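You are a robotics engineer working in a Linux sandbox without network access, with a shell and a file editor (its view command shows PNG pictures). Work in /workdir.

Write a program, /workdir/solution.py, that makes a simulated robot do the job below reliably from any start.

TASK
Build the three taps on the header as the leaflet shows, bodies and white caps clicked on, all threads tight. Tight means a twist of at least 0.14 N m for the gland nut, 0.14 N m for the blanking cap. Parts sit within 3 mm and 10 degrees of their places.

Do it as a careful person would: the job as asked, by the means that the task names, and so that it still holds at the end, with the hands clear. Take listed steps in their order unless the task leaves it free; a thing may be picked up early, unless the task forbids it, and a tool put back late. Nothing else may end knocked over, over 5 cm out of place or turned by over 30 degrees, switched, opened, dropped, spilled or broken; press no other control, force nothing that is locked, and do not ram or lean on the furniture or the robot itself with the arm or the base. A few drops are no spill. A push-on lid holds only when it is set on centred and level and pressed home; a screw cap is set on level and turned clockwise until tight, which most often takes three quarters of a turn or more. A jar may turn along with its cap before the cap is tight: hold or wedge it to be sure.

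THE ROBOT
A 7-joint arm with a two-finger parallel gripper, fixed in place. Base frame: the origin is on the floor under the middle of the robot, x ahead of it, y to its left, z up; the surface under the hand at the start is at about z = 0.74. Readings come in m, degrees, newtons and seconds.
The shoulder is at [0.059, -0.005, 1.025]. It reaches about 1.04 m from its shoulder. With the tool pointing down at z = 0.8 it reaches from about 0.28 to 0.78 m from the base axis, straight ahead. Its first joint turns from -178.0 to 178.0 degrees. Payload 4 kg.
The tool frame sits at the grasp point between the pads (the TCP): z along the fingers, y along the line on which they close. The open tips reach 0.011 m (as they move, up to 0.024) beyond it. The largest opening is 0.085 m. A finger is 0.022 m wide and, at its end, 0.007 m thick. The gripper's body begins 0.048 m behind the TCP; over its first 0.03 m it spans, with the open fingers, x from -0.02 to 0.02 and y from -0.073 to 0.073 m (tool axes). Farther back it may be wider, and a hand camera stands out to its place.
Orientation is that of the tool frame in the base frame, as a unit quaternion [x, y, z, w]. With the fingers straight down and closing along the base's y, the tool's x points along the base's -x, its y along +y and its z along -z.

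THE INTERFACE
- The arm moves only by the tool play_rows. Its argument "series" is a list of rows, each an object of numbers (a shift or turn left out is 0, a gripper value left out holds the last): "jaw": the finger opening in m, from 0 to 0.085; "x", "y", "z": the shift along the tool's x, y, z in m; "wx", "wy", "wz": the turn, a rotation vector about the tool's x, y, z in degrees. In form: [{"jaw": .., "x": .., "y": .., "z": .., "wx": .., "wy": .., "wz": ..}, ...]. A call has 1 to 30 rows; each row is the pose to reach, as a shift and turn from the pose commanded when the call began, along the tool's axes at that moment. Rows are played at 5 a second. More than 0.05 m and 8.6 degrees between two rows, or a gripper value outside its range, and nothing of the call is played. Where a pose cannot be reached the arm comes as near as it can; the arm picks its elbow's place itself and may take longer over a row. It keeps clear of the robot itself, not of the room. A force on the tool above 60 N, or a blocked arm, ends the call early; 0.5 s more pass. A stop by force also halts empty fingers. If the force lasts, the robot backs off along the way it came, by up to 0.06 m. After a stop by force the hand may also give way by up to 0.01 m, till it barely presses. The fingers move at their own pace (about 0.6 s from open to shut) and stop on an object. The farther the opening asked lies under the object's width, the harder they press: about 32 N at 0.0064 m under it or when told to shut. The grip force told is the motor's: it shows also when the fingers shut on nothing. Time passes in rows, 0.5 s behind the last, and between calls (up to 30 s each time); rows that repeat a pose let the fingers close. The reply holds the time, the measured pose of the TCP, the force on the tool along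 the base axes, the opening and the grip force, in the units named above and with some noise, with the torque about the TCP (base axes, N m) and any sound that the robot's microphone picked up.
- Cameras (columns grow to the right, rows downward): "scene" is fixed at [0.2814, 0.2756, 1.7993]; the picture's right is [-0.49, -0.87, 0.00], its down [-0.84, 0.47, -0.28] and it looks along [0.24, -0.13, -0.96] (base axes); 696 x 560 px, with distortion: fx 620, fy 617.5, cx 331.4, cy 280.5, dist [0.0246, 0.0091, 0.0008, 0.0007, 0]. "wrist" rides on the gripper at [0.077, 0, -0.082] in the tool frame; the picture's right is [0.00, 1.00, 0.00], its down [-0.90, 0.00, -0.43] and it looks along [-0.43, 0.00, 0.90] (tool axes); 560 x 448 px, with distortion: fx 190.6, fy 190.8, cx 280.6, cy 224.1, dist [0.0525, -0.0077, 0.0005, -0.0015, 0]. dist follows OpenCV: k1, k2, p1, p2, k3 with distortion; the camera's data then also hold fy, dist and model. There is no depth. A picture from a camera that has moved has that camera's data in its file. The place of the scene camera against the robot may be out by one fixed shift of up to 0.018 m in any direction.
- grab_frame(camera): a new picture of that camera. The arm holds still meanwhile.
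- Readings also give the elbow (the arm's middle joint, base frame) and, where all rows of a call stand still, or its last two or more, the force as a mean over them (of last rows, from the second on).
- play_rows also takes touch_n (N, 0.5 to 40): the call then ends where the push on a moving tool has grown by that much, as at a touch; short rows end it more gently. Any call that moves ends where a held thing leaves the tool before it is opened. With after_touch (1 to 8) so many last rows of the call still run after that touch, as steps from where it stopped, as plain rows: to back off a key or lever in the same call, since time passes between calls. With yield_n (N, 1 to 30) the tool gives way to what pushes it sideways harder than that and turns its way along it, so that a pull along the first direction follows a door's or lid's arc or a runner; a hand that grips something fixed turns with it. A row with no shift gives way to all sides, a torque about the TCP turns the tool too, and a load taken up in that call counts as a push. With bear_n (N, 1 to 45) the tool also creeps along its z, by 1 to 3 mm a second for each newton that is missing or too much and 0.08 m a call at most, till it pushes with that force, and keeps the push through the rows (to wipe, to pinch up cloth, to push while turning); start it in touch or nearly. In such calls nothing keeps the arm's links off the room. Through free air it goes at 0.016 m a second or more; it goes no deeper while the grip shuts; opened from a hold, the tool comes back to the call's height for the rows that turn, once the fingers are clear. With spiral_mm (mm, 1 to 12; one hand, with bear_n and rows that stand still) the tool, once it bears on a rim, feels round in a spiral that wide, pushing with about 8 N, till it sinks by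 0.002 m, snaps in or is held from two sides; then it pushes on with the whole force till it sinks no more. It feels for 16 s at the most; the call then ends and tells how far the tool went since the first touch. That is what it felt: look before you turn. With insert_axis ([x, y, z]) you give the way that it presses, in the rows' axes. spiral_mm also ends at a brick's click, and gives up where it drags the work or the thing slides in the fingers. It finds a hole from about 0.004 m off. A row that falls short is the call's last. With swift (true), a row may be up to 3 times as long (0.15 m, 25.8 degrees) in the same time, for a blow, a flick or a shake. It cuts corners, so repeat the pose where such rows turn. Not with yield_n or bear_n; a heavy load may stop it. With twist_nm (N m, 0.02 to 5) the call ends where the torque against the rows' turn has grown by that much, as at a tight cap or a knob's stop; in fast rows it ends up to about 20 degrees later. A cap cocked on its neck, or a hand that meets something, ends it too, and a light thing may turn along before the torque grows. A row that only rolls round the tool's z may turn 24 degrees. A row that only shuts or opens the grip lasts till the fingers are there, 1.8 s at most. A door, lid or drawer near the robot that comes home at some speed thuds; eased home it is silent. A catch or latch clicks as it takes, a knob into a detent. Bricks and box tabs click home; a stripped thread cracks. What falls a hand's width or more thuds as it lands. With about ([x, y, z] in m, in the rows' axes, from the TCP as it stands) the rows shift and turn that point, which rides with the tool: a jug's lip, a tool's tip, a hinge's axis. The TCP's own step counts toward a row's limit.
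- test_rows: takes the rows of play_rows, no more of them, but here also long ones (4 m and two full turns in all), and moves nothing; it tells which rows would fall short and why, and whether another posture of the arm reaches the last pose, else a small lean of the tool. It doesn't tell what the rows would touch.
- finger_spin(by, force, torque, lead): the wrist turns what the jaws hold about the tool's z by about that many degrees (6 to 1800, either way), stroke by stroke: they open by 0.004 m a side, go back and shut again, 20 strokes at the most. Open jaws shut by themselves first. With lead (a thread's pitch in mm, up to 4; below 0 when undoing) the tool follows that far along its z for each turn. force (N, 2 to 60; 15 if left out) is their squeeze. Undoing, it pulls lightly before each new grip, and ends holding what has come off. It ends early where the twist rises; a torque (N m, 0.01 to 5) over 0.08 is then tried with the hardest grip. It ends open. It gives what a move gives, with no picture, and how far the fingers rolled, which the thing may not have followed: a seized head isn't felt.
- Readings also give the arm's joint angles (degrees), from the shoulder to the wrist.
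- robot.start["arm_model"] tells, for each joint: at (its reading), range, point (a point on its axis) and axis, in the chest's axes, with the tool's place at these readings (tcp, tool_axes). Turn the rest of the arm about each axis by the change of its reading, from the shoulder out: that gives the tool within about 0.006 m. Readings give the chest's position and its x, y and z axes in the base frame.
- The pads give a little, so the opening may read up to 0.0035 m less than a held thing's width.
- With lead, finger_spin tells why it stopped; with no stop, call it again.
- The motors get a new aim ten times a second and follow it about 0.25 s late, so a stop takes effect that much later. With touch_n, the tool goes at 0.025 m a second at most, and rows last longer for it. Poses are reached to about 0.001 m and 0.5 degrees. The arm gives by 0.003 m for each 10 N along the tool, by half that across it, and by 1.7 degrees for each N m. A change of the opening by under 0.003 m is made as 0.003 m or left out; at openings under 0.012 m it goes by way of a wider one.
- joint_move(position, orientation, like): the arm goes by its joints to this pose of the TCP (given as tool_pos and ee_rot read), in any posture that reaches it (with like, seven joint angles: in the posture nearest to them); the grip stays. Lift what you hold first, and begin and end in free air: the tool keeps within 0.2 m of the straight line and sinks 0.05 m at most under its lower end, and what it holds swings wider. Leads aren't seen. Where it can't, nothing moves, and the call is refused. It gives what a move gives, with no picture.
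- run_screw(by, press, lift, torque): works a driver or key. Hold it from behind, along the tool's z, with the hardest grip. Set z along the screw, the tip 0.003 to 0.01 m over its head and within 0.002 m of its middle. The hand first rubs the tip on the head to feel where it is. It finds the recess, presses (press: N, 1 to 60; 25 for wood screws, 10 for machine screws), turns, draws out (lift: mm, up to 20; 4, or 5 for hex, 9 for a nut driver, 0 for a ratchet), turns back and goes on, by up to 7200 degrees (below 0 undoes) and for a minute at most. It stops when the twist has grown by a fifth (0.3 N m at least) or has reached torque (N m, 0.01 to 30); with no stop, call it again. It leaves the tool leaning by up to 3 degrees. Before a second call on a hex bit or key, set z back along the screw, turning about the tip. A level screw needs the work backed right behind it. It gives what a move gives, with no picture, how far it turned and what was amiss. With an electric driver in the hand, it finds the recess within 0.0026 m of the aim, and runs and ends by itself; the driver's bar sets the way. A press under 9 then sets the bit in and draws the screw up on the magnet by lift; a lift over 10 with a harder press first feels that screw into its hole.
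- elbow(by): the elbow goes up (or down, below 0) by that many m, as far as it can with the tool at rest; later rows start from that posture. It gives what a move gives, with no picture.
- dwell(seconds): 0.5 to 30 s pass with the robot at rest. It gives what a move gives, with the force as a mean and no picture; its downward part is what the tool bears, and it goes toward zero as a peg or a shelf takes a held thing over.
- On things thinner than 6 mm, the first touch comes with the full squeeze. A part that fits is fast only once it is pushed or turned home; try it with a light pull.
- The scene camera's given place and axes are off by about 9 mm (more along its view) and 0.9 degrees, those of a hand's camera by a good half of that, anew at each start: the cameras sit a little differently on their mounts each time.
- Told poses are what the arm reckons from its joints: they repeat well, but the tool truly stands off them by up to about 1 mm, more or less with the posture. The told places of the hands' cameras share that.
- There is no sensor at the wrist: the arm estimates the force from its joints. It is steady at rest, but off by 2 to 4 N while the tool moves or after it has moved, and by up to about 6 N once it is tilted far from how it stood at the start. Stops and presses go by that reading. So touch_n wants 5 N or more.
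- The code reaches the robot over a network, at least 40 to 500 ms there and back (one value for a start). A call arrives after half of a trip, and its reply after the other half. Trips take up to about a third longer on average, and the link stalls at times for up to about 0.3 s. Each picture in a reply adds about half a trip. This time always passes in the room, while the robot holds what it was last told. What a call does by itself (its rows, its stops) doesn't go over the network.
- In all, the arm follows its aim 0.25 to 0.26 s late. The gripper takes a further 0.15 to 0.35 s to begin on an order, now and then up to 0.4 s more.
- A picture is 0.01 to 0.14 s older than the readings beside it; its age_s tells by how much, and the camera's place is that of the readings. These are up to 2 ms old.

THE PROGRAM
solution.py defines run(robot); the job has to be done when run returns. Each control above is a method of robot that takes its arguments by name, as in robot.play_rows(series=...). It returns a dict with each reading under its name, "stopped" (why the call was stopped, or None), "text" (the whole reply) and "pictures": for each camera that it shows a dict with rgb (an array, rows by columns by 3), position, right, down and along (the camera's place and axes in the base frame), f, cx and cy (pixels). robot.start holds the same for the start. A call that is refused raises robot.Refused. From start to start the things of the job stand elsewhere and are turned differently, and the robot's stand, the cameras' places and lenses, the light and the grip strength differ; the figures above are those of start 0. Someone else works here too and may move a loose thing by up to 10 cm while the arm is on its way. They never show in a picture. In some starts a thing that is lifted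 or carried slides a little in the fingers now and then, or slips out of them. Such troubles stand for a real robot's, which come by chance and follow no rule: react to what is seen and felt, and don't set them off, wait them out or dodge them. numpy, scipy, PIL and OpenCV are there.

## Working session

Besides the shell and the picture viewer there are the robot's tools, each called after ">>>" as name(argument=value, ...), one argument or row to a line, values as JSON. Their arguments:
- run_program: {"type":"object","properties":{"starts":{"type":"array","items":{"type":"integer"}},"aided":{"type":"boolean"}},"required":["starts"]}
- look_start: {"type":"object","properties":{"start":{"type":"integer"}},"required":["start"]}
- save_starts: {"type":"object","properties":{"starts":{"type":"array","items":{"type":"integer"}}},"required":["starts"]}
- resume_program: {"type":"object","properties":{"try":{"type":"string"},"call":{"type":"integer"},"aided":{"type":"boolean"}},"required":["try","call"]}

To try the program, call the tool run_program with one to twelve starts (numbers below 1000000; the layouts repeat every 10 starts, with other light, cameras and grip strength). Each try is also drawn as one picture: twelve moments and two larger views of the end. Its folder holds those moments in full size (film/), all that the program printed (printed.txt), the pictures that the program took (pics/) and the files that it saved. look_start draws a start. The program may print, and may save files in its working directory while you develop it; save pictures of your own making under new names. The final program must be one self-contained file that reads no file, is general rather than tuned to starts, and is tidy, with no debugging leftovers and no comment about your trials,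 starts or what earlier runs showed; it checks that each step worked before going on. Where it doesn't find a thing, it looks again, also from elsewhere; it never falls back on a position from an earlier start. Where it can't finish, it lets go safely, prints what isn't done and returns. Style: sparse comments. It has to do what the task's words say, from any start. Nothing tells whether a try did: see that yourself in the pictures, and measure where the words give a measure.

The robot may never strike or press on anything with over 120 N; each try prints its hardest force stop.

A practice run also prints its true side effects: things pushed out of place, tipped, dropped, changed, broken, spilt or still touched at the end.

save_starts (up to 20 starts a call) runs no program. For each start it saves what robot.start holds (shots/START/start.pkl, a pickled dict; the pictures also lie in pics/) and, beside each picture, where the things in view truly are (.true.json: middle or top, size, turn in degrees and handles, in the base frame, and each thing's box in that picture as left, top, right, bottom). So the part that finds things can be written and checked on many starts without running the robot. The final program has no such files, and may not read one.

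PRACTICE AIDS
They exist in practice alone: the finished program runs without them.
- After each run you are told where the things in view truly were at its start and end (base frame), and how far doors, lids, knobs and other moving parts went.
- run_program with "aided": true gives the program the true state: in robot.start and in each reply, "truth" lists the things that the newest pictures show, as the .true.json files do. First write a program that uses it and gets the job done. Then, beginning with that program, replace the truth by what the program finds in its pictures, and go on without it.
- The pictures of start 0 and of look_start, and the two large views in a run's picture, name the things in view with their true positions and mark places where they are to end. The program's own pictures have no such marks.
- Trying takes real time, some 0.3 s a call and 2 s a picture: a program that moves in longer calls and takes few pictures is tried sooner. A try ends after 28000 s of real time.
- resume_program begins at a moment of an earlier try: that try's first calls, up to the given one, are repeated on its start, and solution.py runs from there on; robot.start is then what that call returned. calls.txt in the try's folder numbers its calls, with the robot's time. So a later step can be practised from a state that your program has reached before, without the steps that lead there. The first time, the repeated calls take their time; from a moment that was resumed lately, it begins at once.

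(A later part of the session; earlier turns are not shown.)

```bash
cd /workdir/runs; for d in 040_*; do echo $d; grep -v '^$' $d/printed.txt | grep '^[^ ]\|reseat\|set down\|heard\|STOP\|click\|File' | grep -v -B100 -A100 XXXX | cut -c1-125 | awk '/^pull/{p=$0;next} {if(p!=""){print p;p=""} print}'; done
```

```text
040_start200
  set down t=108 #48 p=[408.1 410.2 766.8] psi=40 F=[-2.7 -1.9  0.8] Mz=0.13 op=10.7 gf=17.1  room=80.00
  set down t=143 #69 p=[566.5 429.4 771.7] psi=30 F=[0.3 0.1 0.8] Mz=0.15 op=9.6 gf=19.3  room=75.03
  set down t=178 #89 p=[426.1 308.6 767.9] psi=30 F=[-0.5 -0.2  0.3] Mz=-0.09 op=10.4 gf=22.7  room=60.07
    # 172 ['heard: snap']
  click t=313 #172 p=[501.  162.5 868.2] psi=-11 F=[-2.8 -1.6  2.6] Mz=0.07 op=0.0 gf=22.9 snap short=0.61
pull t=516 #265 p=[500.8 162.3 864.2] psi=20 F=[ -1.1  -1.6 -19.6] Mz=-0.24 op=36.3 gf=25.7
RESULT True None TRUE[496. 142. 819.] y-11.0 t0
pull t=546 #286 p=[500.3 162.1 864.3] psi=55 F=[ -1.2   0.4 -18.7] Mz=-0.24 op=36.3 gf=26.1
RESULT True None TRUE[496. 142. 819.] y-11.0 t0
pull t=568 #300 p=[500.1 162.8 859.8] psi=-45 F=[ -0.1  -1.2 -17.2] Mz=-0.2 op=36.6 gf=26.9
    # 301 ['heard: pop']
pull t=570 #301 p=[500.1 161.8 865.3] psi=-45 F=[-0.6 -0.8  0.1] Mz=-0.14 op=36.6 gf=26.3
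  reseat turn=131.00
  reseat turn=-1.00
  click t=611 #320 p=[500.6 163.5 872.9] psi=-11 F=[-0.8 -1.7  3.8] Mz=0.02 op=14.1 gf=0.1 pop short=0.02
  reseat turn=0.00
  click t=622 #327 p=[500.5 162.8 873.3] psi=-11 F=[-2.1 -1.3  2.6] Mz=-0.02 op=14.1 gf=0.1 pop short=0.42
  reseat turn=1.00
  click t=633 #334 p=[500.8 163.  873. ] psi=-11 F=[-1.8 -1.9  2.8] Mz=0.15 op=14.1 gf=0.0 pop short=0.12
  reseat turn=1.00
  click t=644 #341 p=[500.7 162.6 873.1] psi=-11 F=[-1.2 -3.1  3. ] Mz=0.18 op=14.1 gf=0.1 pop short=0.22
Traceback (most recent call last):
  File "solution.py", line 1640, in run
  File "solution.py", line 1663, in _run
  File "solution.py", line 1499, in secure
<run_path>.Trouble: it does not go home
040_start89
  set down t=105 #48 p=[407.3 103.5 767.7] psi=30 F=[0.6 0.5 0.5] Mz=0.03 op=9.2 gf=21.6  room=80.00
  set down t=138 #68 p=[410.2 363.4 767.4] psi=50 F=[1.8 2.2 1. ] Mz=-0.18 op=10.4 gf=28.6  room=78.01
  set down t=151 #75 p=[408.1 364.6 767.2] psi=50 F=[ 2.5  0.6 -1. ] Mz=-0.02 op=10.4 gf=39.0  room=78.01
  set down t=163 #82 p=[407.7 364.3 767.3] psi=50 F=[-0.1  1.   1.8] Mz=-0.03 op=10.4 gf=38.9  room=78.01
  set down t=175 #89 p=[408.2 365.  767.3] psi=50 F=[1.4 1.  1.7] Mz=0.06 op=10.4 gf=39.3  room=78.01
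  set down t=187 #96 p=[408.  364.6 767.4] psi=50 F=[0.1 0.7 0. ] Mz=-0.07 op=8.8 gf=39.1  room=78.01
  set down t=221 #117 p=[568.5 309.2 771.9] psi=40 F=[-0.7  1.1 -0.1] Mz=0.14 op=9.6 gf=25.6  room=78.00
    # 200 ['heard: snap']
  click t=363 #200 p=[590.8   3.  868.2] psi=-90 F=[-0.3  0.8  2.3] Mz=-0.12 op=0.0 gf=28.7 snap short=0.77
pull t=559 #285 p=[591.    2.4 859.6] psi=0 F=[  2.3   2.1 -14.8] Mz=0.07 op=36.4 gf=38.2
    # 286 ['heard: pop']
pull t=561 #286 p=[590.9   1.9 867. ] psi=0 F=[ 1.9  2.6 -0.7] Mz=0.23 op=36.4 gf=38.8
  reseat turn=1.00
  click t=579 #295 p=[595.2   1.7 873.2] psi=-90 F=[-0.1  0.   5.9] Mz=0.0 op=14.9 gf=1.0 pop short=0.48
  reseat turn=3.00
  click t=591 #302 p=[590.9   2.1 873.2] psi=-90 F=[-0.5  1.   3.5] Mz=-0.12 op=13.2 gf=1.0 pop short=0.48
  reseat turn=3.00
  click t=602 #309 p=[591.8   1.9 873.4] psi=-90 F=[0.8 1.2 3.5] Mz=0.0 op=14.0 gf=0.0 pop short=0.68
  reseat turn=3.00
  click t=613 #316 p=[590.7   2.2 873.2] psi=-90 F=[-1.3  1.   3.8] Mz=-0.02 op=14.4 gf=0.7 pop short=0.48
  reseat turn=2.00
  click t=625 #323 p=[591.    2.3 873.1] psi=-90 F=[0.  0.  3.7] Mz=0.11 op=14.0 gf=0.0 pop short=0.38
Traceback (most recent call last):
  File "solution.py", line 1640, in run
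  File "solution.py", line 1663, in _run
  File "solution.py", line 1499, in secure
<run_path>.Trouble: it does not go home
040_start91
  set down t=111 #48 p=[427.9 250.9 768.2] psi=40 F=[-1.3  1.6  0.9] Mz=-0.11 op=10.3 gf=34.0  room=80.00
  set down t=149 #68 p=[422.4 147.1 768. ] psi=10 F=[-0.9  0.6  0.6] Mz=-0.03 op=10.3 gf=34.6  room=80.00
  set down t=184 #88 p=[411.4 414.8 768.1] psi=60 F=[-0.7  0.3  0.8] Mz=-0.18 op=9.2 gf=24.8  room=79.06
  click t=260 #134 p=[589.9 203.3 817.8] psi=-90 F=[-1.2  1.   2.4] Mz=-0.1 op=29.5 gf=0.1 None short=0.03
  click t=299 #158 p=[589.7 126.5 835.1] psi=-90 F=[-1.4  1.  -0.3] Mz=-0.34 op=29.5 gf=0.1 None short=17.33
    # 181 ['heard: snap']
  click t=343 #181 p=[589.4 202.8 868.7] psi=-90 F=[-0.8  1.7  1.5] Mz=-0.05 op=0.0 gf=31.0 snap short=0.54
gland nut on the COLD outlet: it has slid in the fingers
  set down t=415 #221 p=[419.6 142.6 763.3] psi=20 F=[-0.1  1.9  0.9] Mz=-0.17 op=35.2 gf=25.9  room=80.00
pull t=685 #337 p=[590.1 202.8 860.4] psi=21 F=[ -0.5   2.  -14.8] Mz=0.41 op=36.0 gf=36.3
    # 338 ['heard: pop']
pull t=686 #338 p=[589.9 202.5 866.6] psi=21 F=[ 0.1  2.8 -0.3] Mz=0.05 op=35.5 gf=36.2
  reseat turn=-2.00
  click t=705 #347 p=[590.2 203.  873.4] psi=-90 F=[-2.6  0.6  3.6] Mz=-0.07 op=13.9 gf=0.7 pop short=-0.05
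  reseat turn=-2.00
  click t=717 #354 p=[589.6 202.4 873.4] psi=-90 F=[-3.6  0.5  3. ] Mz=-0.08 op=13.9 gf=0.9 pop short=-0.05
  reseat turn=-2.00
  click t=729 #361 p=[590.2 202.8 873.5] psi=-90 F=[-1.7  0.7  2.8] Mz=-0.35 op=13.7 gf=0.1 pop short=0.05
  reseat turn=-2.00
  click t=740 #368 p=[590.4 202.4 873.4] psi=-90 F=[-1.1  1.6  3.9] Mz=-0.09 op=13.9 gf=0.1 pop short=-0.05
  reseat turn=-1.00
  click t=752 #375 p=[590.4 203.7 873.3] psi=-90 F=[-1.7 -0.3  3.3] Mz=-0.12 op=13.7 gf=0.1 pop short=-0.15
Traceback (most recent call last):
  File "solution.py", line 1640, in run
  File "solution.py", line 1663, in _run
  File "solution.py", line 1499, in secure
<run_path>.Trouble: it does not go home
```

```bash
cd /workdir; wc -l src/*.py; sed -n 1,420p src/c_job.py
```

```text
  605 src/a_vision.py
  179 src/b_arm.py
  791 src/c_job.py
   71 src/z_dev.py
 1646 total
from b_arm import *  # DEV
def note(*a, **k): pass  # DEV


# ---------------------------------------------------------------- the job

@dataclass(frozen=True)
class Step:
    kind: Kind
    outlet: int
    seat: float  # height of the part's foot over the outlet's top, when home
    entry: float  # height of the top of what it goes onto
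    rest: float  # how far short of home it stops, before it is let go, pushed or turned
    leeway: float  # if it stops more than this earlier, it has caught on an edge
    turn: float = 0

    @property
    def place(self):
        return frame(OUTLETS[self.outlet] + (0, 0, self.seat), self.turn)

    def __str__(self):
        return f"{self.kind.name} on the {('HOT', 'COLD', 'RINSE', 'spare')[self.outlet]} outlet"


TIGHT = 0.14
PITCH = 2
TRAY_FLOOR, PLATE_TOP = 4, 10.5
REGRIP = 4  # the cost of setting a part down to grip it afresh
TAPS = range(3)
STEPS = ([Step(SEAL, i, -24, 0, 20, 1) for i in TAPS] + [Step(BODY, i, -16, 0, 1.5, 8, -90) for i in TAPS]
         + [Step(SPINDLE, i, 4, 34, 0, 15) for i in TAPS] + [Step(NUT, i, 23, 61, 6, 12) for i in TAPS]
         + [Step(HANDLES[i], i, 39, 61, 0, 6) for i in TAPS] + [Step(CAP, i, 53, 61, 2, 4.5) for i in TAPS]
         + [Step(BLANK, 3, -16, 0, 6, 6.8)])


@dataclass(eq=False)
class Part:
    kind: Kind
    pose: np.ndarray
    score: float

    @property
    def at(self):
        return moved(self.pose, self.kind.middle)

    def near(self, at, within):
        return norm(self.at[:2] - at[:2]) < within

    @property
    def points(self):
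        return moved(self.pose, self.kind.solid.points[::5])


@dataclass
class Grip:
    """A part's pose in the tool's frame, and the opening at which the pads meet it."""
    kind: Kind
    pose: np.ndarray
    width: float
    rest: np.ndarray | None = None  # how a fallen part is to meet the bench when it is set down

    @property
    def by_wall(self):
        return self.kind is SEAL and self.rest is None

    @property
    def wide(self):
        return self.width + (7 if self.by_wall else 10)


def grips(kind):
    """The ways to hold a standing part, as (cost, grip). A seal is taken by its wall."""
    for turn in range(0, 360, 90 if kind in HANDLES or kind is SPINDLE else 10):
        by_wings = kind in HANDLES and turn % 180 != 0
        for lean in (0, 5, 10, 15, 20, 25, 30, 35, 40, 45, -5, -10, -15):
            for shift in (0, -3, 3, -6, 6) if kind is CAP or kind in HANDLES else (0,):
                sin, cos = np.sin(np.radians(abs(lean))), np.cos(np.radians(lean))
                width = 50 if by_wings else kind.width
                tool = frame(yaw=turn) @ hand((shift, 0, kind.tips + 10 * cos + 11 * sin), 0, lean)
                tool = tool @ frame((0, 12.8 * (kind is SEAL), 10 - tip(width)))
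                cost = abs(lean) / 12 + 0.5 * (lean != 0) + abs(shift) / 3 + 2.5 * by_wings
                yield cost, Grip(kind, inv(tool), width)


def tipping_grips(kind, stance):
    """The ways to hold a fallen part near its foot, so as to set it down tipped over its edge, or only elsewhere."""
    width = np.ptp(moved(stance, np.vstack([low for low, _ in kind.solid.blocks]))[:, 1])
    axis = moved(stance, np.outer(range(14), (0, 0, 1)))
    depth = max(moved(stance, kind.middle)[2] - 8, 1)
    shifts = np.arange(-30, 40)

    def fingertips(heading, lean):
        return hand((0, 0, depth + 11 * np.sin(np.radians(abs(lean)))), heading, lean)

    def bite(tips, rest):
        x, _, z = moved(inv(tips), axis).T
        clear = moved(rest @ inv(stance) @ tips, oblong(11, 0, 0))[:, 2].min() > 0.9
        return clear * ((abs(x) < 11) & (z < 0)).sum()

    for tipping, lean, way in product((90 if kind is SPINDLE else 75, 0), range(-35, 56, 5), (1, -1)):
        after = lean - way * tipping
        if -35 <= after <= 55:
            rest, tips = kind.grounded(frame(pitch=tipping) @ stance), fingertips(90 - 90 * way, lean)
            bites = np.array([bite(frame((shift, 0, 0)) @ tips, rest) for shift in shifts])
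            tool = frame((shifts[bites == bites.max()].mean(), 0, 0)) @ tips @ frame((0, 0, -tip(width)))
            cost = ((lean - 10) ** 2 + (after - 10) ** 2) / 1000 + 7 * (tipping == 0)
            for turn in range(0, 360, kind.period or 30) if stance[2, 2] < -0.99 else (0,):
                yield cost, Grip(kind, inv(tool) @ stance @ frame(yaw=turn), width, rest @ frame(yaw=turn))
            if stance[2, 2] < -0.5 and kind.period and not tipping:  # from another side, as when it lies far off
                for turn, span in [(-30, width), (30, width)] if kind is BODY else [(90, 50)]:
                    yield cost + 1, Grip(kind, inv(tool) @ stance @ frame(yaw=turn), span, stance)
    if abs(stance[2, 2]) < 0.5:  # by its ends, as when it has rolled against a rim
        for heading, lean, shift in product((-90, 90), (0, 15, 30, 45), range(-8, 9, 4)):
            tool = frame((0, shift, 0)) @ fingertips(heading, lean) @ frame((0, 0, -tip(kind.height)))
            yield 7 + lean / 15 + abs(shift) / 4 * (1 + lean / 5), Grip(kind, inv(tool) @ stance, kind.height, stance)


def clutter(view, at, half, but=None):
    """Points on the sharp edges round a place: tray rims, pegs and other low things."""
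    points = plane(at - half, at + half, TABLE + 13, 1)
    uv = view.pixels(points)
    free = view.clear().copy()
    for block in but.kind.solid.blocks + but.kind.solid.pipes if but else []:
        corners = view.pixels(moved(but.pose, np.vstack(block)))
        cv2.fillConvexPoly(free, cv2.convexHull(np.int32(corners.round())), 0)
    free = cv2.erode(view.sample(free, uv), np.ones((7, 7))) > 0.99
    shade = cv2.GaussianBlur(np.log(view.sample(view.rgb, uv).mean(2) + 2 + 7 * view.grain), (0, 0), 1)
    fine = shade - cv2.GaussianBlur(shade, (0, 0), 1.5)
    sharp = np.minimum(*(cv2.dilate(sign * fine, np.ones((3, 3))) for sign in (1, -1))) * free
    labels = cv2.connectedComponents(np.uint8(sharp > 0.015))[1]
    large = np.bincount(labels.ravel(), sharp.ravel()) > 0.5
    edges = np.uint8(large[labels] & (labels > 0))
    rims = cv2.HoughLinesP(edges, 1, np.pi / 360, 40, minLineLength=60, maxLineGap=40) if but else None
    for ends in [] if rims is None else rims.reshape(-1, 2, 2):  # a rim runs on behind the part
        cv2.line(edges, *ends, 1)
    return points[edges > 0][::2]


def least_likeness(kind):
    return 0.18 if kind is SPINDLE else 0.3


class Job:
    def __init__(self, robot):
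        self.arm = Arm(robot)
        self.header = None
        self.built = self.building = HEADER  # without and with the part that is being fitted
        self.done = []
        self.loose = []
        self.doubted = []
        self.missed = []
        self.grip = None
        self.tight = False

    # ------------------------------------------------------------ getting about

    def structure(self):
        """Points on the header and on all that may stand on it by now."""
        points = self.building.points[::4]
        return moved(self.header, np.vstack([MAIN_PIPE, points[points[:, 2] > -30]]))

    def obstacles(self, near, but=None):
        y, z = np.mgrid[-700:700:15, 0:250:15].reshape(2, -1)
        back = np.c_[BENCH[1, 0] - 50 + 0.6 * z, y, TABLE + z]
        points = np.vstack([back, self.structure()] + [part.points for part in self.loose if part is not but])
        return points[norm(points[:, :2] - near[:2], axis=1) < 200 + 2 * (points[:, 2] - TABLE)]

    def travel(self, goal, jaw=None):
        """Up, across and down, with the fingers and what they hold over everything on the way."""
        arm, grip = self.arm, self.grip
        if abs(arm.reply['joint angles'][4]) > 110:  # the wrist has flipped over
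            self.stand_back()
        top, hang = TABLE + 57, 25
        if self.header is not None:
            points = self.structure()
            way = np.linspace(arm.aim[:2, 3], goal[:2, 3], 30)
            berth = 120 if max(arm.aim[2, 2], goal[2, 2]) < -0.95 else 170
            top = points[norm(points[:, None, :2] - way, axis=2).min(1) < berth, 2].max(initial=top)
        if grip:
            hang = 8 + max(hang, *(pose[2, 3] - moved(pose @ grip.pose, grip.kind.solid.points)[:, 2].min()
                                   for pose in (arm.aim, goal)))
        height = top + hang + 14
        corners = [raised(pose, height - pose[2, 3]) for pose in (arm.aim, goal) if pose[2, 3] < height - 1]
        arm.move(*corners, goal, jaw=None if grip else jaw, pace=30 if grip else 40)

    def stand_back(self):
        """Raises the hand well over the bench, with the arm in a plain posture."""
        arm, pose = self.arm, hand((480, 0, TABLE + 300), 0, 12)
        if arm.aim[2, 3] < TABLE + 240 or arm.aim[0, 3] > 600:
            with suppress(Trouble):
                arm.move(raised(arm.aim, max(TABLE + 220 - arm.aim[2, 3], 0)), pose)
        if arm.pose[2, 3] > TABLE + 215:
            arm.unwind(pose)

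    def look_down(self, at, clear=95, aside=0, unlike=()):
        """A picture of a place from above, or from aside, and then not from the side of these cameras."""
        arm = self.arm
        obstacles = self.obstacles(at)
        sides = [bearing(camera[:2, 3] - at[:2]) for camera in unlike if norm(camera[:2, 3] - at[:2]) > 20]
        options = []
        for heading, lean, more, shift in product(range(0, 360, 15), (0, 15, 30, 45), (0, 40, 85), {aside, -aside}):
            pose = hand((0, 0, TABLE + clear + more), heading, lean)
            camera = (pose @ arm.mount)[:3, 3]
            back = (camera[2] - TABLE) * np.tan(np.radians(max(lean - 10, 0)))
            eye = moved(frame(at, heading), (-back, shift, 0))[:2]
            pose[:2, 3] = eye - camera[:2]
            cost = arm.effort(pose) + abs(arm.roll(pose) - arm.roll(arm.aim)) / 200 + lean / 30 + more / 40
            alike = sum(max(70 - abs(wrap(bearing(eye - at[:2]) - side)), 0) for side in sides)
            options.append((cost + alike / 15, pose))
        self.travel(cheapest(options, lambda pose: crowding(pose, arm.opening, obstacles, 15))[1])
        return arm.look()

    # ------------------------------------------------------------ finding things

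    def sweep(self, x=595):
        views = []
        for y in np.linspace(-430, 430, 6) * (1 if self.arm.aim[1, 3] < 0 else -1):
            self.travel(hand((x, y, TABLE + 225), 0, 12), jaw=0)
            views.append(self.arm.look())
        return views

    def seek_header(self, views):
        score, header = find_header(views)
        if score < 0.4:
            views += self.sweep(450)
            score, header = find_header(views)
        if score < 0.2:
            raise Trouble('the header is nowhere to be seen')
        return header

    def survey(self):
        """Finds the header, calibrates the camera on it, and finds the parts."""
        self.stand_back()
        views = self.sweep()
        self.header = header = self.seek_header(views)
        middle = moved(header, (34, -20, -20))
        azimuth = self.arm.azimuth(middle)
        close = []
        for roll, lean, side in ((0, 30, 0), (0, -15, 0), (100, 0, 25), (125, 0, 0), (40, 0, 0), (-45, 0, 0),
                                 (-100, 0, -25), (-125, 0, 0), (-90, -25, 0), (-90, 30, 0)):
            pose = hand((0, 0, header[2, 3] + 55), azimuth + roll, lean, side)
            camera = pose @ self.arm.mount
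            sight = 0.7 * unit(camera[:3, :3] @ (0, -0.25, 1)) + (0, 0, -0.3)
            pose[:2, 3] = (middle - camera[:3, 3] - sight * (middle[2] - camera[2, 3]) / sight[2])[:2]
            self.travel(pose)
            close.append(self.arm.look())
        self.header = calibrate(close + views, header, self.arm.mount)
        note('calibrated', job=self, views=close + views)
        if mean_support(close, HEADER, self.header) < 0.4:
            raise Trouble('the header could not be measured')
        self.take_stock(views)

    def measure_header(self):
        """Finds the header anew, in case it has been shifted; the pictures taken of it."""
        for attempt in range(3):
            if attempt:
                header = self.seek_header(self.sweep())
                self.header = raised(header, self.header[2, 3] - header[2, 3])
            views = [self.look_down(moved(self.header, at), 190) for at in ((-40, -25, 0), (110, -25, 0))]
            header = fit(views, self.built, self.header, (5, 5, 0.01, 0.01, 0.01, 3), (5, 3, 2, 1.5, 1.5))
            note('header', job=self, header=header, views=views)
            if mean_support(views, self.built, header) > 0.3:
                self.header = header
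                return views
        raise Trouble('the header is nowhere to be seen')

    def header_stands(self, view, step):
        header = fit([view], self.built, self.header, (3, 3, 0.01, 0.01, 0.01, 1))
        shift = moved(header, OUTLETS[step.outlet]) - moved(self.header, OUTLETS[step.outlet])
        note('stands', job=self, view=view, header=header, shift=shift)
        return mean_support([view], self.built, header) > 0.25 and norm(shift) < 2

    def floors(self, at):
        on_plate = (abs(moved(inv(self.header), at)[:2] - (34, -15)) < (145, 60)).all()
        return self.header[2, 3] - OUTLET_HEIGHT + np.array([PLATE_TOP] if on_plate else [0, TRAY_FLOOR])

    def wanted(self):
        return Counter(step.kind for step in STEPS if step not in self.done)

    def take_stock(self, views):
        """Lists the loose parts, and adds pictures from elsewhere if any are missing."""
        self.list_parts(views)
        if self.wanted() - Counter(part.kind for part in self.loose):
            views += self.sweep(450) + self.sweep(310)
            self.list_parts(views)

    def list_parts(self, views):
        self.loose = []
        for kind in [BODY, SEAL, BLANK, *HANDLES, SPINDLE, NUT, CAP]:
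            if self.wanted()[kind]:
                self.loose += self.credible(views, kind, find(views, kind, self.floors))
        note('stock', job=self)

    def credible(self, views, kind, found, but=None):
        """The finds that look right, and are not where the header or a likelier part is."""
        parts = []
        for score, pose in found:
            part = Part(kind, pose, score * whiteness(views, kind, pose))
            rivals = parts + [other for other in self.loose
                              if other is not but and (other.kind.hue is not None or other.score > 0.7 * part.score)]
            taken = np.vstack([self.structure()] + [other.points for other in rivals])
            if (part.score > least_likeness(kind) and norm(taken[:, :2] - part.at[:2], axis=1).min() > 6.5
                    and not any(other.near(part.at, 12) for other in rivals)):
                parts.append(part)
        return parts

    def trust(self, part):
        return part.score - 0.15 * sum(part.near(at, 10) for at in self.doubted)

    def sight(self, kind):
        """A loose part of this kind, and a new picture of it from above."""
        parts = [part for part in self.loose if part.kind is kind and part.pose[2, 2] > 0.999]
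        if not parts:
            raise Trouble(f'no {kind.name} is to be seen')
        part = max(parts, key=self.trust)
        at = part.at
        self.doubted.append(at)
        view = self.look_down(at, aside=50 * (kind is SPINDLE))  # brass glares from straight above
        found = [settle([view], kind, part.pose, self.floors), locate([view], kind, at, self.floors),
                 *find([view], kind, self.floors, (at - 40, at + 40), 2)]
        note('sight', kind=kind, found=found)
        for score, pose in sorted(found, key=lambda one: -one[0]):
            if score > least_likeness(kind) and part.near(pose[:, 3], 15):
                part.pose = pose
                return part, view
        raise Trouble(f'the {kind.name} is no longer there')

    # ------------------------------------------------------------ handling

    def placing(self, step, grip, obstacles):
        """The best turn of the part on its outlet for this grip, as (cost, the tool's pose when it is home)."""
        options = []
        for turn in range(0, 360, int(step.kind.period) or 15):
            tool = self.header @ step.place @ frame(yaw=turn) @ inv(grip.pose)
            effort = min(self.arm.effort(raised(tool, step.entry - step.seat + 6)), 2 * REGRIP)
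            options.append((effort + abs(wrap(bearing(tool[:, 0]) - self.heading(step))) / 300, tool))
        return cheapest(options, lambda tool: 4 * crowding(tool, grip.wide, obstacles))

    def heading(self, step):
        """The way along the header that the camera best faces."""
        along = bearing(self.header[:, 0])
        roll = wrap(along - self.arm.azimuth(moved(self.header, OUTLETS[step.outlet])))
        return along + 180 * (abs(roll) > 125)

    def over(self, step, tips, opening):
        """The hand upright over an outlet, its fingertips that far above the foot of the seated part."""
        at = moved(self.header, OUTLETS[step.outlet] + (0, 0, step.seat + tips + tip(opening)))
        return hand(at, self.heading(step))

    def neighbours(self, step):
        axis = moved(self.header, OUTLETS[step.outlet])
        points = self.obstacles(axis)
        return points[norm(points[:, :2] - axis[:2], axis=1) > 27]

    def plan_grip(self, part, view, step=None):
        """The best grip on a part, with an eye to fitting it if a step is given."""
        arm, kind = self.arm, part.kind
        obstacles = self.obstacles(part.at, part)
        edges = clutter(view, part.at, 60, part)
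        neighbours = step and self.neighbours(step)
        stance = kind.stance(part.pose)
        options = []
        for cost, grip in grips(kind) if stance is kind.stances[0] else tipping_grips(kind, stance):
            tool = part.pose @ inv(grip.pose)
            cost += 3 * sum(norm((tool - bad)[:3, 3]) < 4 and tool[:3, 1] @ bad[:3, 1] > 0.95 for bad in self.missed)
            options.append((cost + arm.effort(raised(tool, 25)) + abs(arm.roll(tool) - arm.roll(arm.aim)) / 400, grip))

        def extra(grip):
            tool = part.pose @ inv(grip.pose)
            tips = moved(tool, oblong(11, grip.wide / 2 + 7, tip(grip.width)))
            return (4 * crowding(tool, grip.wide, obstacles) + crowding(tool, grip.wide, edges, 4)
                    + max(self.floors(part.at).min() - tips[:, 2].min(), 0)
                    + (min(self.placing(step, grip, neighbours)[0], REGRIP) if step else 0))

        cost, grip = cheapest(options, extra)
        note('plan', cost=cost, grip=grip, part=part, obstacles=edges)
        return grip

    def pick(self, step):
        arm, kind = self.arm, step.kind
        part, above = self.sight(kind)
        views = [above]
        grip = self.plan_grip(part, above, step)
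        tool = part.pose @ inv(grip.pose)
        low = tool @ frame((0, 0, (kind.height - kind.tips + 8) / tool[2, 2]))
        if norm((low @ arm.mount - above.camera)[:2, 3]) < 50 or kind in (SPINDLE, CAP):
            views.append(self.look_down(part.at, aside=65, unlike=(above.camera, low @ arm.mount)))
        self.travel(raised(low, max(TABLE + 85 - low[2, 3], 5)), jaw=grip.wide)
        if not arm.descend(low, pace=5):
            raise Trouble('something is in the way of the hand')
        arm.move(low)
        views.append(arm.look())
        planned = part.pose
        part.pose = (locate(views, kind, part.at, self.floors) if kind is BODY
                     else settle(views, kind, planned, self.floors))[1]
        note('pick', part=part, score=likeness(views[-1:], kind, part.pose), views=views)
        if likeness(views[-1:], kind, part.pose) < 0.6 * least_likeness(kind) or planned[:, 0] @ part.pose[:, 0] < 0.98:
            raise Trouble(f'the {kind.name} is no longer there')
        arm.move(raised(part.pose @ inv(grip.pose), kind.height - kind.tips + 4))
        self.grasp(part, grip)
        self.doubted.pop()

    def grasp(self, part, grip):
        arm = self.arm
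        tool = part.pose @ inv(grip.pose)
        by_stem = grip.width == SPINDLE.width
        self.missed.append(tool)
        if not arm.descend(tool, 2 if grip.rest is None else 4, pace=3):
            raise Trouble('something is in the way of the fingers')
        arm.jaw(max(grip.width - 7, 0))
        if by_stem and 1 < arm.opening - grip.width < 3:  # held across the corners of its square
            tool = frame(part.at, -40 * np.sign(arm.roll(tool))) @ frame(-part.at) @ tool
            arm.jaw(grip.wide)
            arm.move(tool)
            arm.jaw(0)
        note('gripped', arm=arm)
        squashed = part.kind is SEAL and grip.width > 30 and arm.reply['grasp_force'] > 0.7  # gripped across
        if not (squashed or -2.8 < arm.opening - grip.width < (1 if by_stem else 1.5)):
            raise Trouble(f'the fingers missed the {part.kind.name}')
        grip.pose[:3, 3] += (inv(arm.pose) @ tool)[:3, 3] * (1, 0, 1)
```

```bash
cd /workdir; sed -n 420,800p src/c_job.py
```

```text
        grip.pose[:3, 3] += (inv(arm.pose) @ tool)[:3, 3] * (1, 0, 1)
        self.grip = grip
        self.loose.remove(part)
        self.missed.pop()
        arm.lift(20, pace=5)

    def holding(self):
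        return self.grip is not None and self.arm.opening > self.grip.width - 3.5

    def held_as_taken(self, view):
        kind = self.grip.kind
        pose = fit([view], kind.solid, view.tool @ self.grip.pose, (0.5, 0.5, 0.5, 0.01, 0.01, 1), (1.5, 1.5))
        note('hold', score=mean_support([view], kind.solid, pose))
        return mean_support([view], kind.solid, pose) > {CAP: 0.1, NUT: 0.3}.get(kind, 0.2)

    def look_at_bench(self):
        """A picture of the part of the bench that is within easy reach."""
        self.travel(hand((390, np.clip(self.arm.aim[1, 3], -300, 300), TABLE + 220), 0, 10))
        return self.arm.look()

    def set_down(self, view=None):
        """Puts the held part on a free patch of the bench."""
        arm, grip = self.arm, self.grip
        view = view or self.look_at_bench()
        near = np.array([480, view.tool[1, 3], TABLE])
        obstacles = self.obstacles(near)
        things = np.vstack([obstacles, clutter(view, near, 260)[::2]])
        spots = plane(near - (80, 160, 0), near + (100, 161, 0), TABLE, 20).reshape(-1, 3)
        seen = view.sample(view.clear(), view.pixels(spots[:, None] + ring(45, 0))).min(1) > 0
        room = norm(spots[:, None, :2] - things[:, :2], axis=2).min(1, initial=80) * seen
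        # a fallen part also needs room for the next grip on it
        hands = [inv(grip.pose)] if grip.rest is None else [grip.rest @ inv(grip.pose), hand((0, 0, 25), 0, 50)]
        options = []
        for cost, spot in zip(norm(spots - near, axis=1) / 200 - room / 10, spots):
            for yaw in range(0, 360, 30):
                tools = frame(spot, yaw) @ hands
                effort = sum(arm.effort(raised(tool, 30)) for tool in tools) + abs(arm.roll(tools[0])) / 300
                options.append((cost + effort, tools))
        tool = cheapest(options, lambda tools: sum(4 * crowding(one, grip.wide, obstacles, 15) for one in tools))[1][0]
        self.travel(raised(tool, 35))
        for _ in range(5):
            arm.descend(raised(tool, -15), 16, pace=3)
            note('set down', arm=arm, room=room.max())
            if self.release(wipe=grip.by_wall):
                self.loose.append(Part(grip.kind, tool @ grip.pose, 1))
                return self.loose[-1]
        raise Trouble('it stays on the finger')

    def release(self, wipe=False):
        """Opens the fingers and lifts them clear; False if a seal has stayed wedged on the one inside it."""
        arm, grip = self.arm, self.grip
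        arm.jaw(grip.wide if grip else min(arm.opening + 10, 85))
        self.grip = None
        if wipe:
            arm.descend(raised(arm.aim, -10), pace=2)
            arm.play(arm.path([arm.aim @ frame((0, 7 * np.sign(grip.pose[1, 3]), 0))], 3))
        if grip and grip.rest is not None:
            arm.move(arm.aim @ frame((0, 0, -40)), pace=5)
        arm.lift(32)
        if grip and grip.by_wall:
            arm.jaw(0)
            self.grip = grip if arm.opening > 4 else None
        return self.grip is None

    def let_go(self):
        if self.holding():
            self.arm.lift(20)
            self.set_down()
        else:
            self.release()

    def stand_up(self, part):
        """Looks closely at a part, and moves and tips it until it stands level; False if there is none."""
        kind = part.kind
        for handled in range(6):
            views = []
            for aside in (0, 110, 110, 110, 110):
                views.append(self.look_down(part.at, 110, aside, [view.camera for view in views]))
            found = search(views, kind, self.floors, (part.at - 60, part.at + 60), 5)
            found = [(score, pose) for score, pose in found
                     if score > 0.38 and not (handled and pose[:, 2] @ part.pose[:, 2] < -0.7)]
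            found = self.credible(views, kind, found, but=part)
            note('examined', part=part, found=found)
            if not found:
                self.doubted.append(part.at)
                return False
            self.loose = [other for other in self.loose if other is not part and not other.near(found[0].at, 14)]
            part = found[0]
            self.loose.append(part)
            if part.pose[2, 2] > 0.99 and abs(self.floors(part.at) - part.pose[2, 3]).min() < 3:
                part.pose = frame(part.at - kind.middle, bearing(part.pose[:, 0]))
                return True
            grip = self.plan_grip(part, views[0])
            tool = part.pose @ inv(grip.pose)
            bench = self.look_at_bench()
            self.travel(raised(tool, max(TABLE + 100 - tool[2, 3], 45)), jaw=grip.wide)
            self.grasp(part, grip)
            part = self.set_down(bench)
        raise Trouble(f'the {kind.name} does not stay upright')

    def recover(self, kind, views, known):
        """Makes sure of the parts of a kind that are not where they were known to stand, or are missing."""
        listed = [part for part in self.loose if part.kind is kind]
        suspects = [part for part in listed if not any(part.near(other.at, 6) for other in known)]
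        missing = self.wanted()[kind] - len(listed) + len(suspects)
        if missing > 0:
            suspects += self.credible(views, kind, search(views, kind, self.floors, BENCH - [(0, 0), (50, 0)], 15))
        note('suspects', missing=missing, found=suspects)
        for part in sorted(suspects, key=self.trust, reverse=True)[:4]:
            if missing > 0:
                missing -= self.stand_up(part)

    def offer(self, step, wary):
        """Brings the held part down on its outlet as far as it goes freely; if wary, only if its hold looks right."""
        arm = self.arm
        clear = step.entry - step.seat
        for attempt in range(2):
            cost, home = self.placing(step, self.grip, self.neighbours(step))
            if cost > REGRIP:
                raise Trouble('it has to be gripped another way')
            self.travel(raised(home, clear + 16))
            view = arm.look()
            if wary and not self.held_as_taken(view):
                raise Trouble('it has slid in the fingers')
            if attempt or self.header_stands(view, step):
                break
            self.measure_header()
        for shift in [(0, 0, 0), (0, 0.6, 0), *ring(0.7, 0, 4), *ring(1.5, 0, 6)]:
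            if not self.holding():
                raise Trouble('it has slipped out')
            tool = frame(home[:3, :3] @ shift * (1, 1, 0)) @ home
            arm.move(raised(tool, clear + (4 if any(shift) else 12)), pace=8)
            arm.descend(raised(tool, step.rest - 5), 8, pace=2.5)
            short = arm.pose[2, 3] - home[2, 3] - step.rest
            note('touch', arm=arm, short=short, tool=tool)
            if short < step.leeway or arm.catch == 'snap':
                if self.release():
                    return
                raise Trouble('it stays on the finger')
            if short + step.rest > clear + 2.5:
                break
            arm.lift(clear + 4 - short - step.rest)
        raise Trouble('it does not go on')

    # ------------------------------------------------------------ fastening

    def inspect(self, step):
        """The pose of the part on an outlet in the frame of its seat, or None if it is not there."""
        kind = step.kind
        tool = self.over(step, step.entry - step.seat + kind.height + 4, 45)
        self.travel(tool @ frame((-35 * (kind is BODY), 0, 0)), jaw=45)
        views = [view := self.arm.look()]
        home = self.header @ step.place

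        def score(pose):
            return likeness(views, kind, pose, kind.solid)

        pose = max((raised(home, gap) for gap in np.arange(-1, step.entry - step.seat + 2, 0.5)), key=score)
        if kind.period > 90:
            pose = best_turn(views, kind.solid, pose, np.arange(0, kind.period, 2) - kind.period / 2)
        poses = [fit(views, kind.solid, pose, (0.1, 0.1, 2, 0.01, 0.01, 3 if kind.period > 90 else 0.01), (1.5, 1.5))]
        if kind is SEAL:
            poses += [fit(views, kind.solid, home @ frame((0, 0, 18), yaw, 22), (1.5, 1.5, 2, 8, 8, 0.01))
                      for yaw in range(0, 360, 45)]
        pose = max(poses, key=score)
        note('inspect', job=self, step=step, pose=pose, score=score(pose), offset=inv(home) @ pose)
        there = score(pose) > (0.3 if kind.hue is None else 0.06)
        if kind is CAP:  # in the hand's shadow its edges are faint, but it hides the handle's colour
            there |= colour_match(view.sample(view.rgb, view.pixels(moved(home, ring(6, 0)))), None).mean() > 0.55
        return inv(home) @ pose if there else None

    def press(self, step, opening, start, force):
        """Pushes the part down with the fingertips."""
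        arm = self.arm
        home = self.over(step, step.kind.height, opening)
        arm.move(raised(home, start + 4), jaw=opening)
        arm.feel(raised(home, -1 - 0.8 * force), force, pace=1.5 if start < 10 else 3)
        note('click', arm=arm, short=arm.pose[2, 3] - home[2, 3])
        arm.move(raised(home, start + 12), pace=8)

    def close_on(self, tool, width):
        arm = self.arm
        arm.move(raised(tool, 25), jaw=width + 10)
        if not arm.descend(tool):
            raise Trouble('something is in the way of the fingers')
        arm.jaw(width - 9)
        if abs(arm.opening - width) > 3:
            raise Trouble('the fingers missed it')

    def unhook(self, step, offset):
        """Lifts off a seal that hangs askew on the rim of its outlet; False if the fingers find no hold."""
        pose = self.header @ step.place @ offset
        wall = moved(pose, ring(15.5, 4))
        at = np.r_[wall[wall[:, 2].argmax(), :2], self.header[2, 3] + 1 + tip(SEAL.width)]
        inwards = bearing(pose[:2, 3] - at[:2])
        tool = min((hand(at, inwards + turn) for turn in (-90, 90)), key=self.arm.effort)
        try:
            self.close_on(tool, SEAL.width)
        except Trouble:
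            self.release()
            return False
        level = frame(at, inwards) @ frame((12.8, 0, -tip(SEAL.width) - 1))
        self.grip = Grip(SEAL, inv(tool) @ level, SEAL.width)
        self.let_go()
        return True

    def straighten(self, step, gap, turn):
        arm, kind = self.arm, step.kind
        tools = [self.over(step, gap + kind.tips, kind.width) @ frame(yaw=yaw)
                 for yaw in range(0, 360, 180 if kind in HANDLES else 30)]
        tool = min(tools, key=lambda tool: abs(arm.roll(tool) + turn / 2))
        self.close_on(tool @ frame(yaw=-turn), kind.width)
        arm.move(tool)
        self.release()

    def reseat(self, step, gap):
        """Turns a body that has come off its catch straight by its nut, or else clicks it back on."""
        self.travel(self.over(step, 32, 45) @ frame((-35, 0, 0)), jaw=45)
        home = self.header @ STEPS[len(TAPS) + step.outlet].place
        pose = best_turn([self.arm.look()], BODY.solid, raised(home, 1), range(-180, 180))
        turn = bearing((inv(home) @ pose)[:, 0])
        note('reseat', turn=turn)
        if abs(turn) > 5:
            self.straighten(step, gap, turn)
        else:
            self.press(step, 14, gap + 4, 36)

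    def screw(self, step, gap):
        """Runs the part down its thread stroke by stroke, until it has proved tight three times running."""
        arm, kind = self.arm, step.kind
        top = self.over(step, gap + kind.tips + 1, kind.width)[:3, 3]
        first, stroke = (arm.azimuth(top) + 120, 240) if kind is NUT else (self.heading(step) + 40, 80)
        self.close_on(hand(top, first), kind.width)
        turned = proofs = 0
        stiff = False

        def sunk(turn):
            return min(PITCH * turn / 360, max(gap, 0) + 0.5)

        while PITCH * turned / 360 < gap + 6:
            if kind is NUT and arm.catch == 'pop':
                raise Trouble('the body has come off its catch')
            if stiff or proofs:
                twist = self.try_twist()
            else:
                twist = None
                poses = [arm.aim @ frame((0, 0, sunk(turned + turn) - sunk(turned)), turn)
                         for turn in range(8, stroke + 1, 8)]
                stiff = arm.play(poses, twist_nm=0.3) or PITCH * (turned + stroke) / 360 > gap + 1
                note('stroke', arm=arm, stiff=stiff)
            back = max((first - bearing(arm.aim[:, 0]) + 20) % 360 - 20, 1)
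            turned += back
            if twist is not None:
                arm.jaw(kind.width + 9)
                note('slack', arm=arm)
                stiff, proofs = False, (proofs + 1) * (twist - arm.reply['moment'][2] > 2.2 * TIGHT)
                if proofs == 3:
                    self.tight = True
                    return arm.lift(32)
            poses = [arm.aim @ frame(yaw=-turn) for turn in np.linspace(0, back, int(back / 23) + 2)]
            arm.play(poses + [hand(top - (0, 0, sunk(turned)), first)] * 4,
                     [(0, kind.width + 9), (len(poses) + 2, kind.width - 9)])
        raise Trouble('it does not get tight')

    def try_twist(self):
        """Turns on by degrees; the greatest twist felt, in N m."""
        twists = []
        while len(twists) < 11 and max(twists, default=0) < 0.5:
            self.arm.play([self.arm.aim @ frame(yaw=turn) for turn in (2, 4, 4)])
            twists.append(self.arm.reply['moment'][2])
        note('twists', twists=twists)
        return max(twists)

    def secure(self, step, capped=False):
        """Pushes or screws a part home; False if it is not on its outlet."""
        kind = step.kind
        for attempt in range(5):
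            offset = self.inspect(step)
            if offset is None:
                return False
            gap, turn, tilt = offset[2, 3], bearing(offset[:, 0]), np.degrees(np.arcsin(norm(offset[:2, 2])))
            askew = gap > (15 if attempt < 3 else 2.5) and tilt > (10 if attempt else 21)
            if kind is SEAL and askew and self.unhook(step, offset):
                return False
            if kind is SEAL and gap > 2.5:
                self.press(step, 29.5, 24, 7)
            elif kind.period > 90 and abs(turn) > 5:
                self.straighten(step, gap, turn)
            elif kind in (BODY, CAP) and self.arm.catch != 'snap':
                self.press(step, 0, max(gap + 2, 4), min(28 + 6 * attempt, 40))
            elif kind is NUT and self.arm.catch == 'pop':
                self.reseat(step, gap)
            elif kind in (NUT, BLANK) and (gap > 2 or not self.tight):
                self.screw(step, gap)
            elif gap > (5 if kind is SPINDLE else 2.5) and not capped:
                self.press(step, 14 * (kind in HANDLES), max(gap + 2, 8), 8)
            else:
                return True
        raise Trouble('it does not go home')

    # ------------------------------------------------------------ the whole job

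    def complete(self, step):
        offered, self.tight, self.arm.catch = False, False, None
        for attempt in range(10):
            try:
                if attempt:
                    known = [part for part in self.loose if self.trust(part) == part.score]
                    self.let_go()
                    self.stand_back()
                    views = self.measure_header()
                    if offered and self.secure(step):
                        return
                    views += self.sweep()
                    self.take_stock(views)
                    self.recover(step.kind, views, known)
                self.pick(step)
                if self.placing(step, self.grip, self.neighbours(step))[0] > REGRIP:
                    self.set_down()
                    self.pick(step)
                offered = True
                self.offer(step, wary=attempt % 3 < 2)
                if self.secure(step):
                    return
                raise Trouble('it is not on the outlet')
            except Trouble as trouble:
                print(f'{step}: {trouble}')
                note('trouble', job=self)
        raise Trouble(f'the {step} could not be fitted')

    def work(self):
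        try:
            self.survey()
        except Trouble as trouble:
            print(f'Looking again: {trouble}')
            self.arm.mount = MOUNT.copy()
            self.survey()
        for step in STEPS:
            note('step', step=step, arm=self.arm)
            self.building = self.built.joined(step.kind.solid, step.place)
            self.complete(step)
            self.done.append(step)
            self.built = self.building
            if step.outlet == 2:
                self.measure_header()
        for step in STEPS:
            if step.kind in HANDLES:  # the handles alone can still be turned by a touch
                self.done.remove(step)
                if self.secure(step, capped=True):
                    self.done.append(step)

    def withdraw(self):
        for _ in range(2):
            with suppress(Trouble):
                if self.grip or self.arm.reply['grasp_force'] > 0.7:
                    self.let_go()
        with suppress(Trouble):
            if self.holding():
                self.arm.descend(raised(self.arm.aim, TABLE + 15 - self.arm.aim[2, 3]))
                self.release()
        self.stand_back()


def run(robot):
    job = Job(robot)
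    try:
        job.work()
    except Trouble as trouble:
        print(f'Stopped: {trouble}')
    job.withdraw()
    undone = [str(step) for step in STEPS if step not in job.done]
    print('Not done: ' + '; '.join(undone) if undone else 'The three taps are built and the spare outlet is capped.')
```

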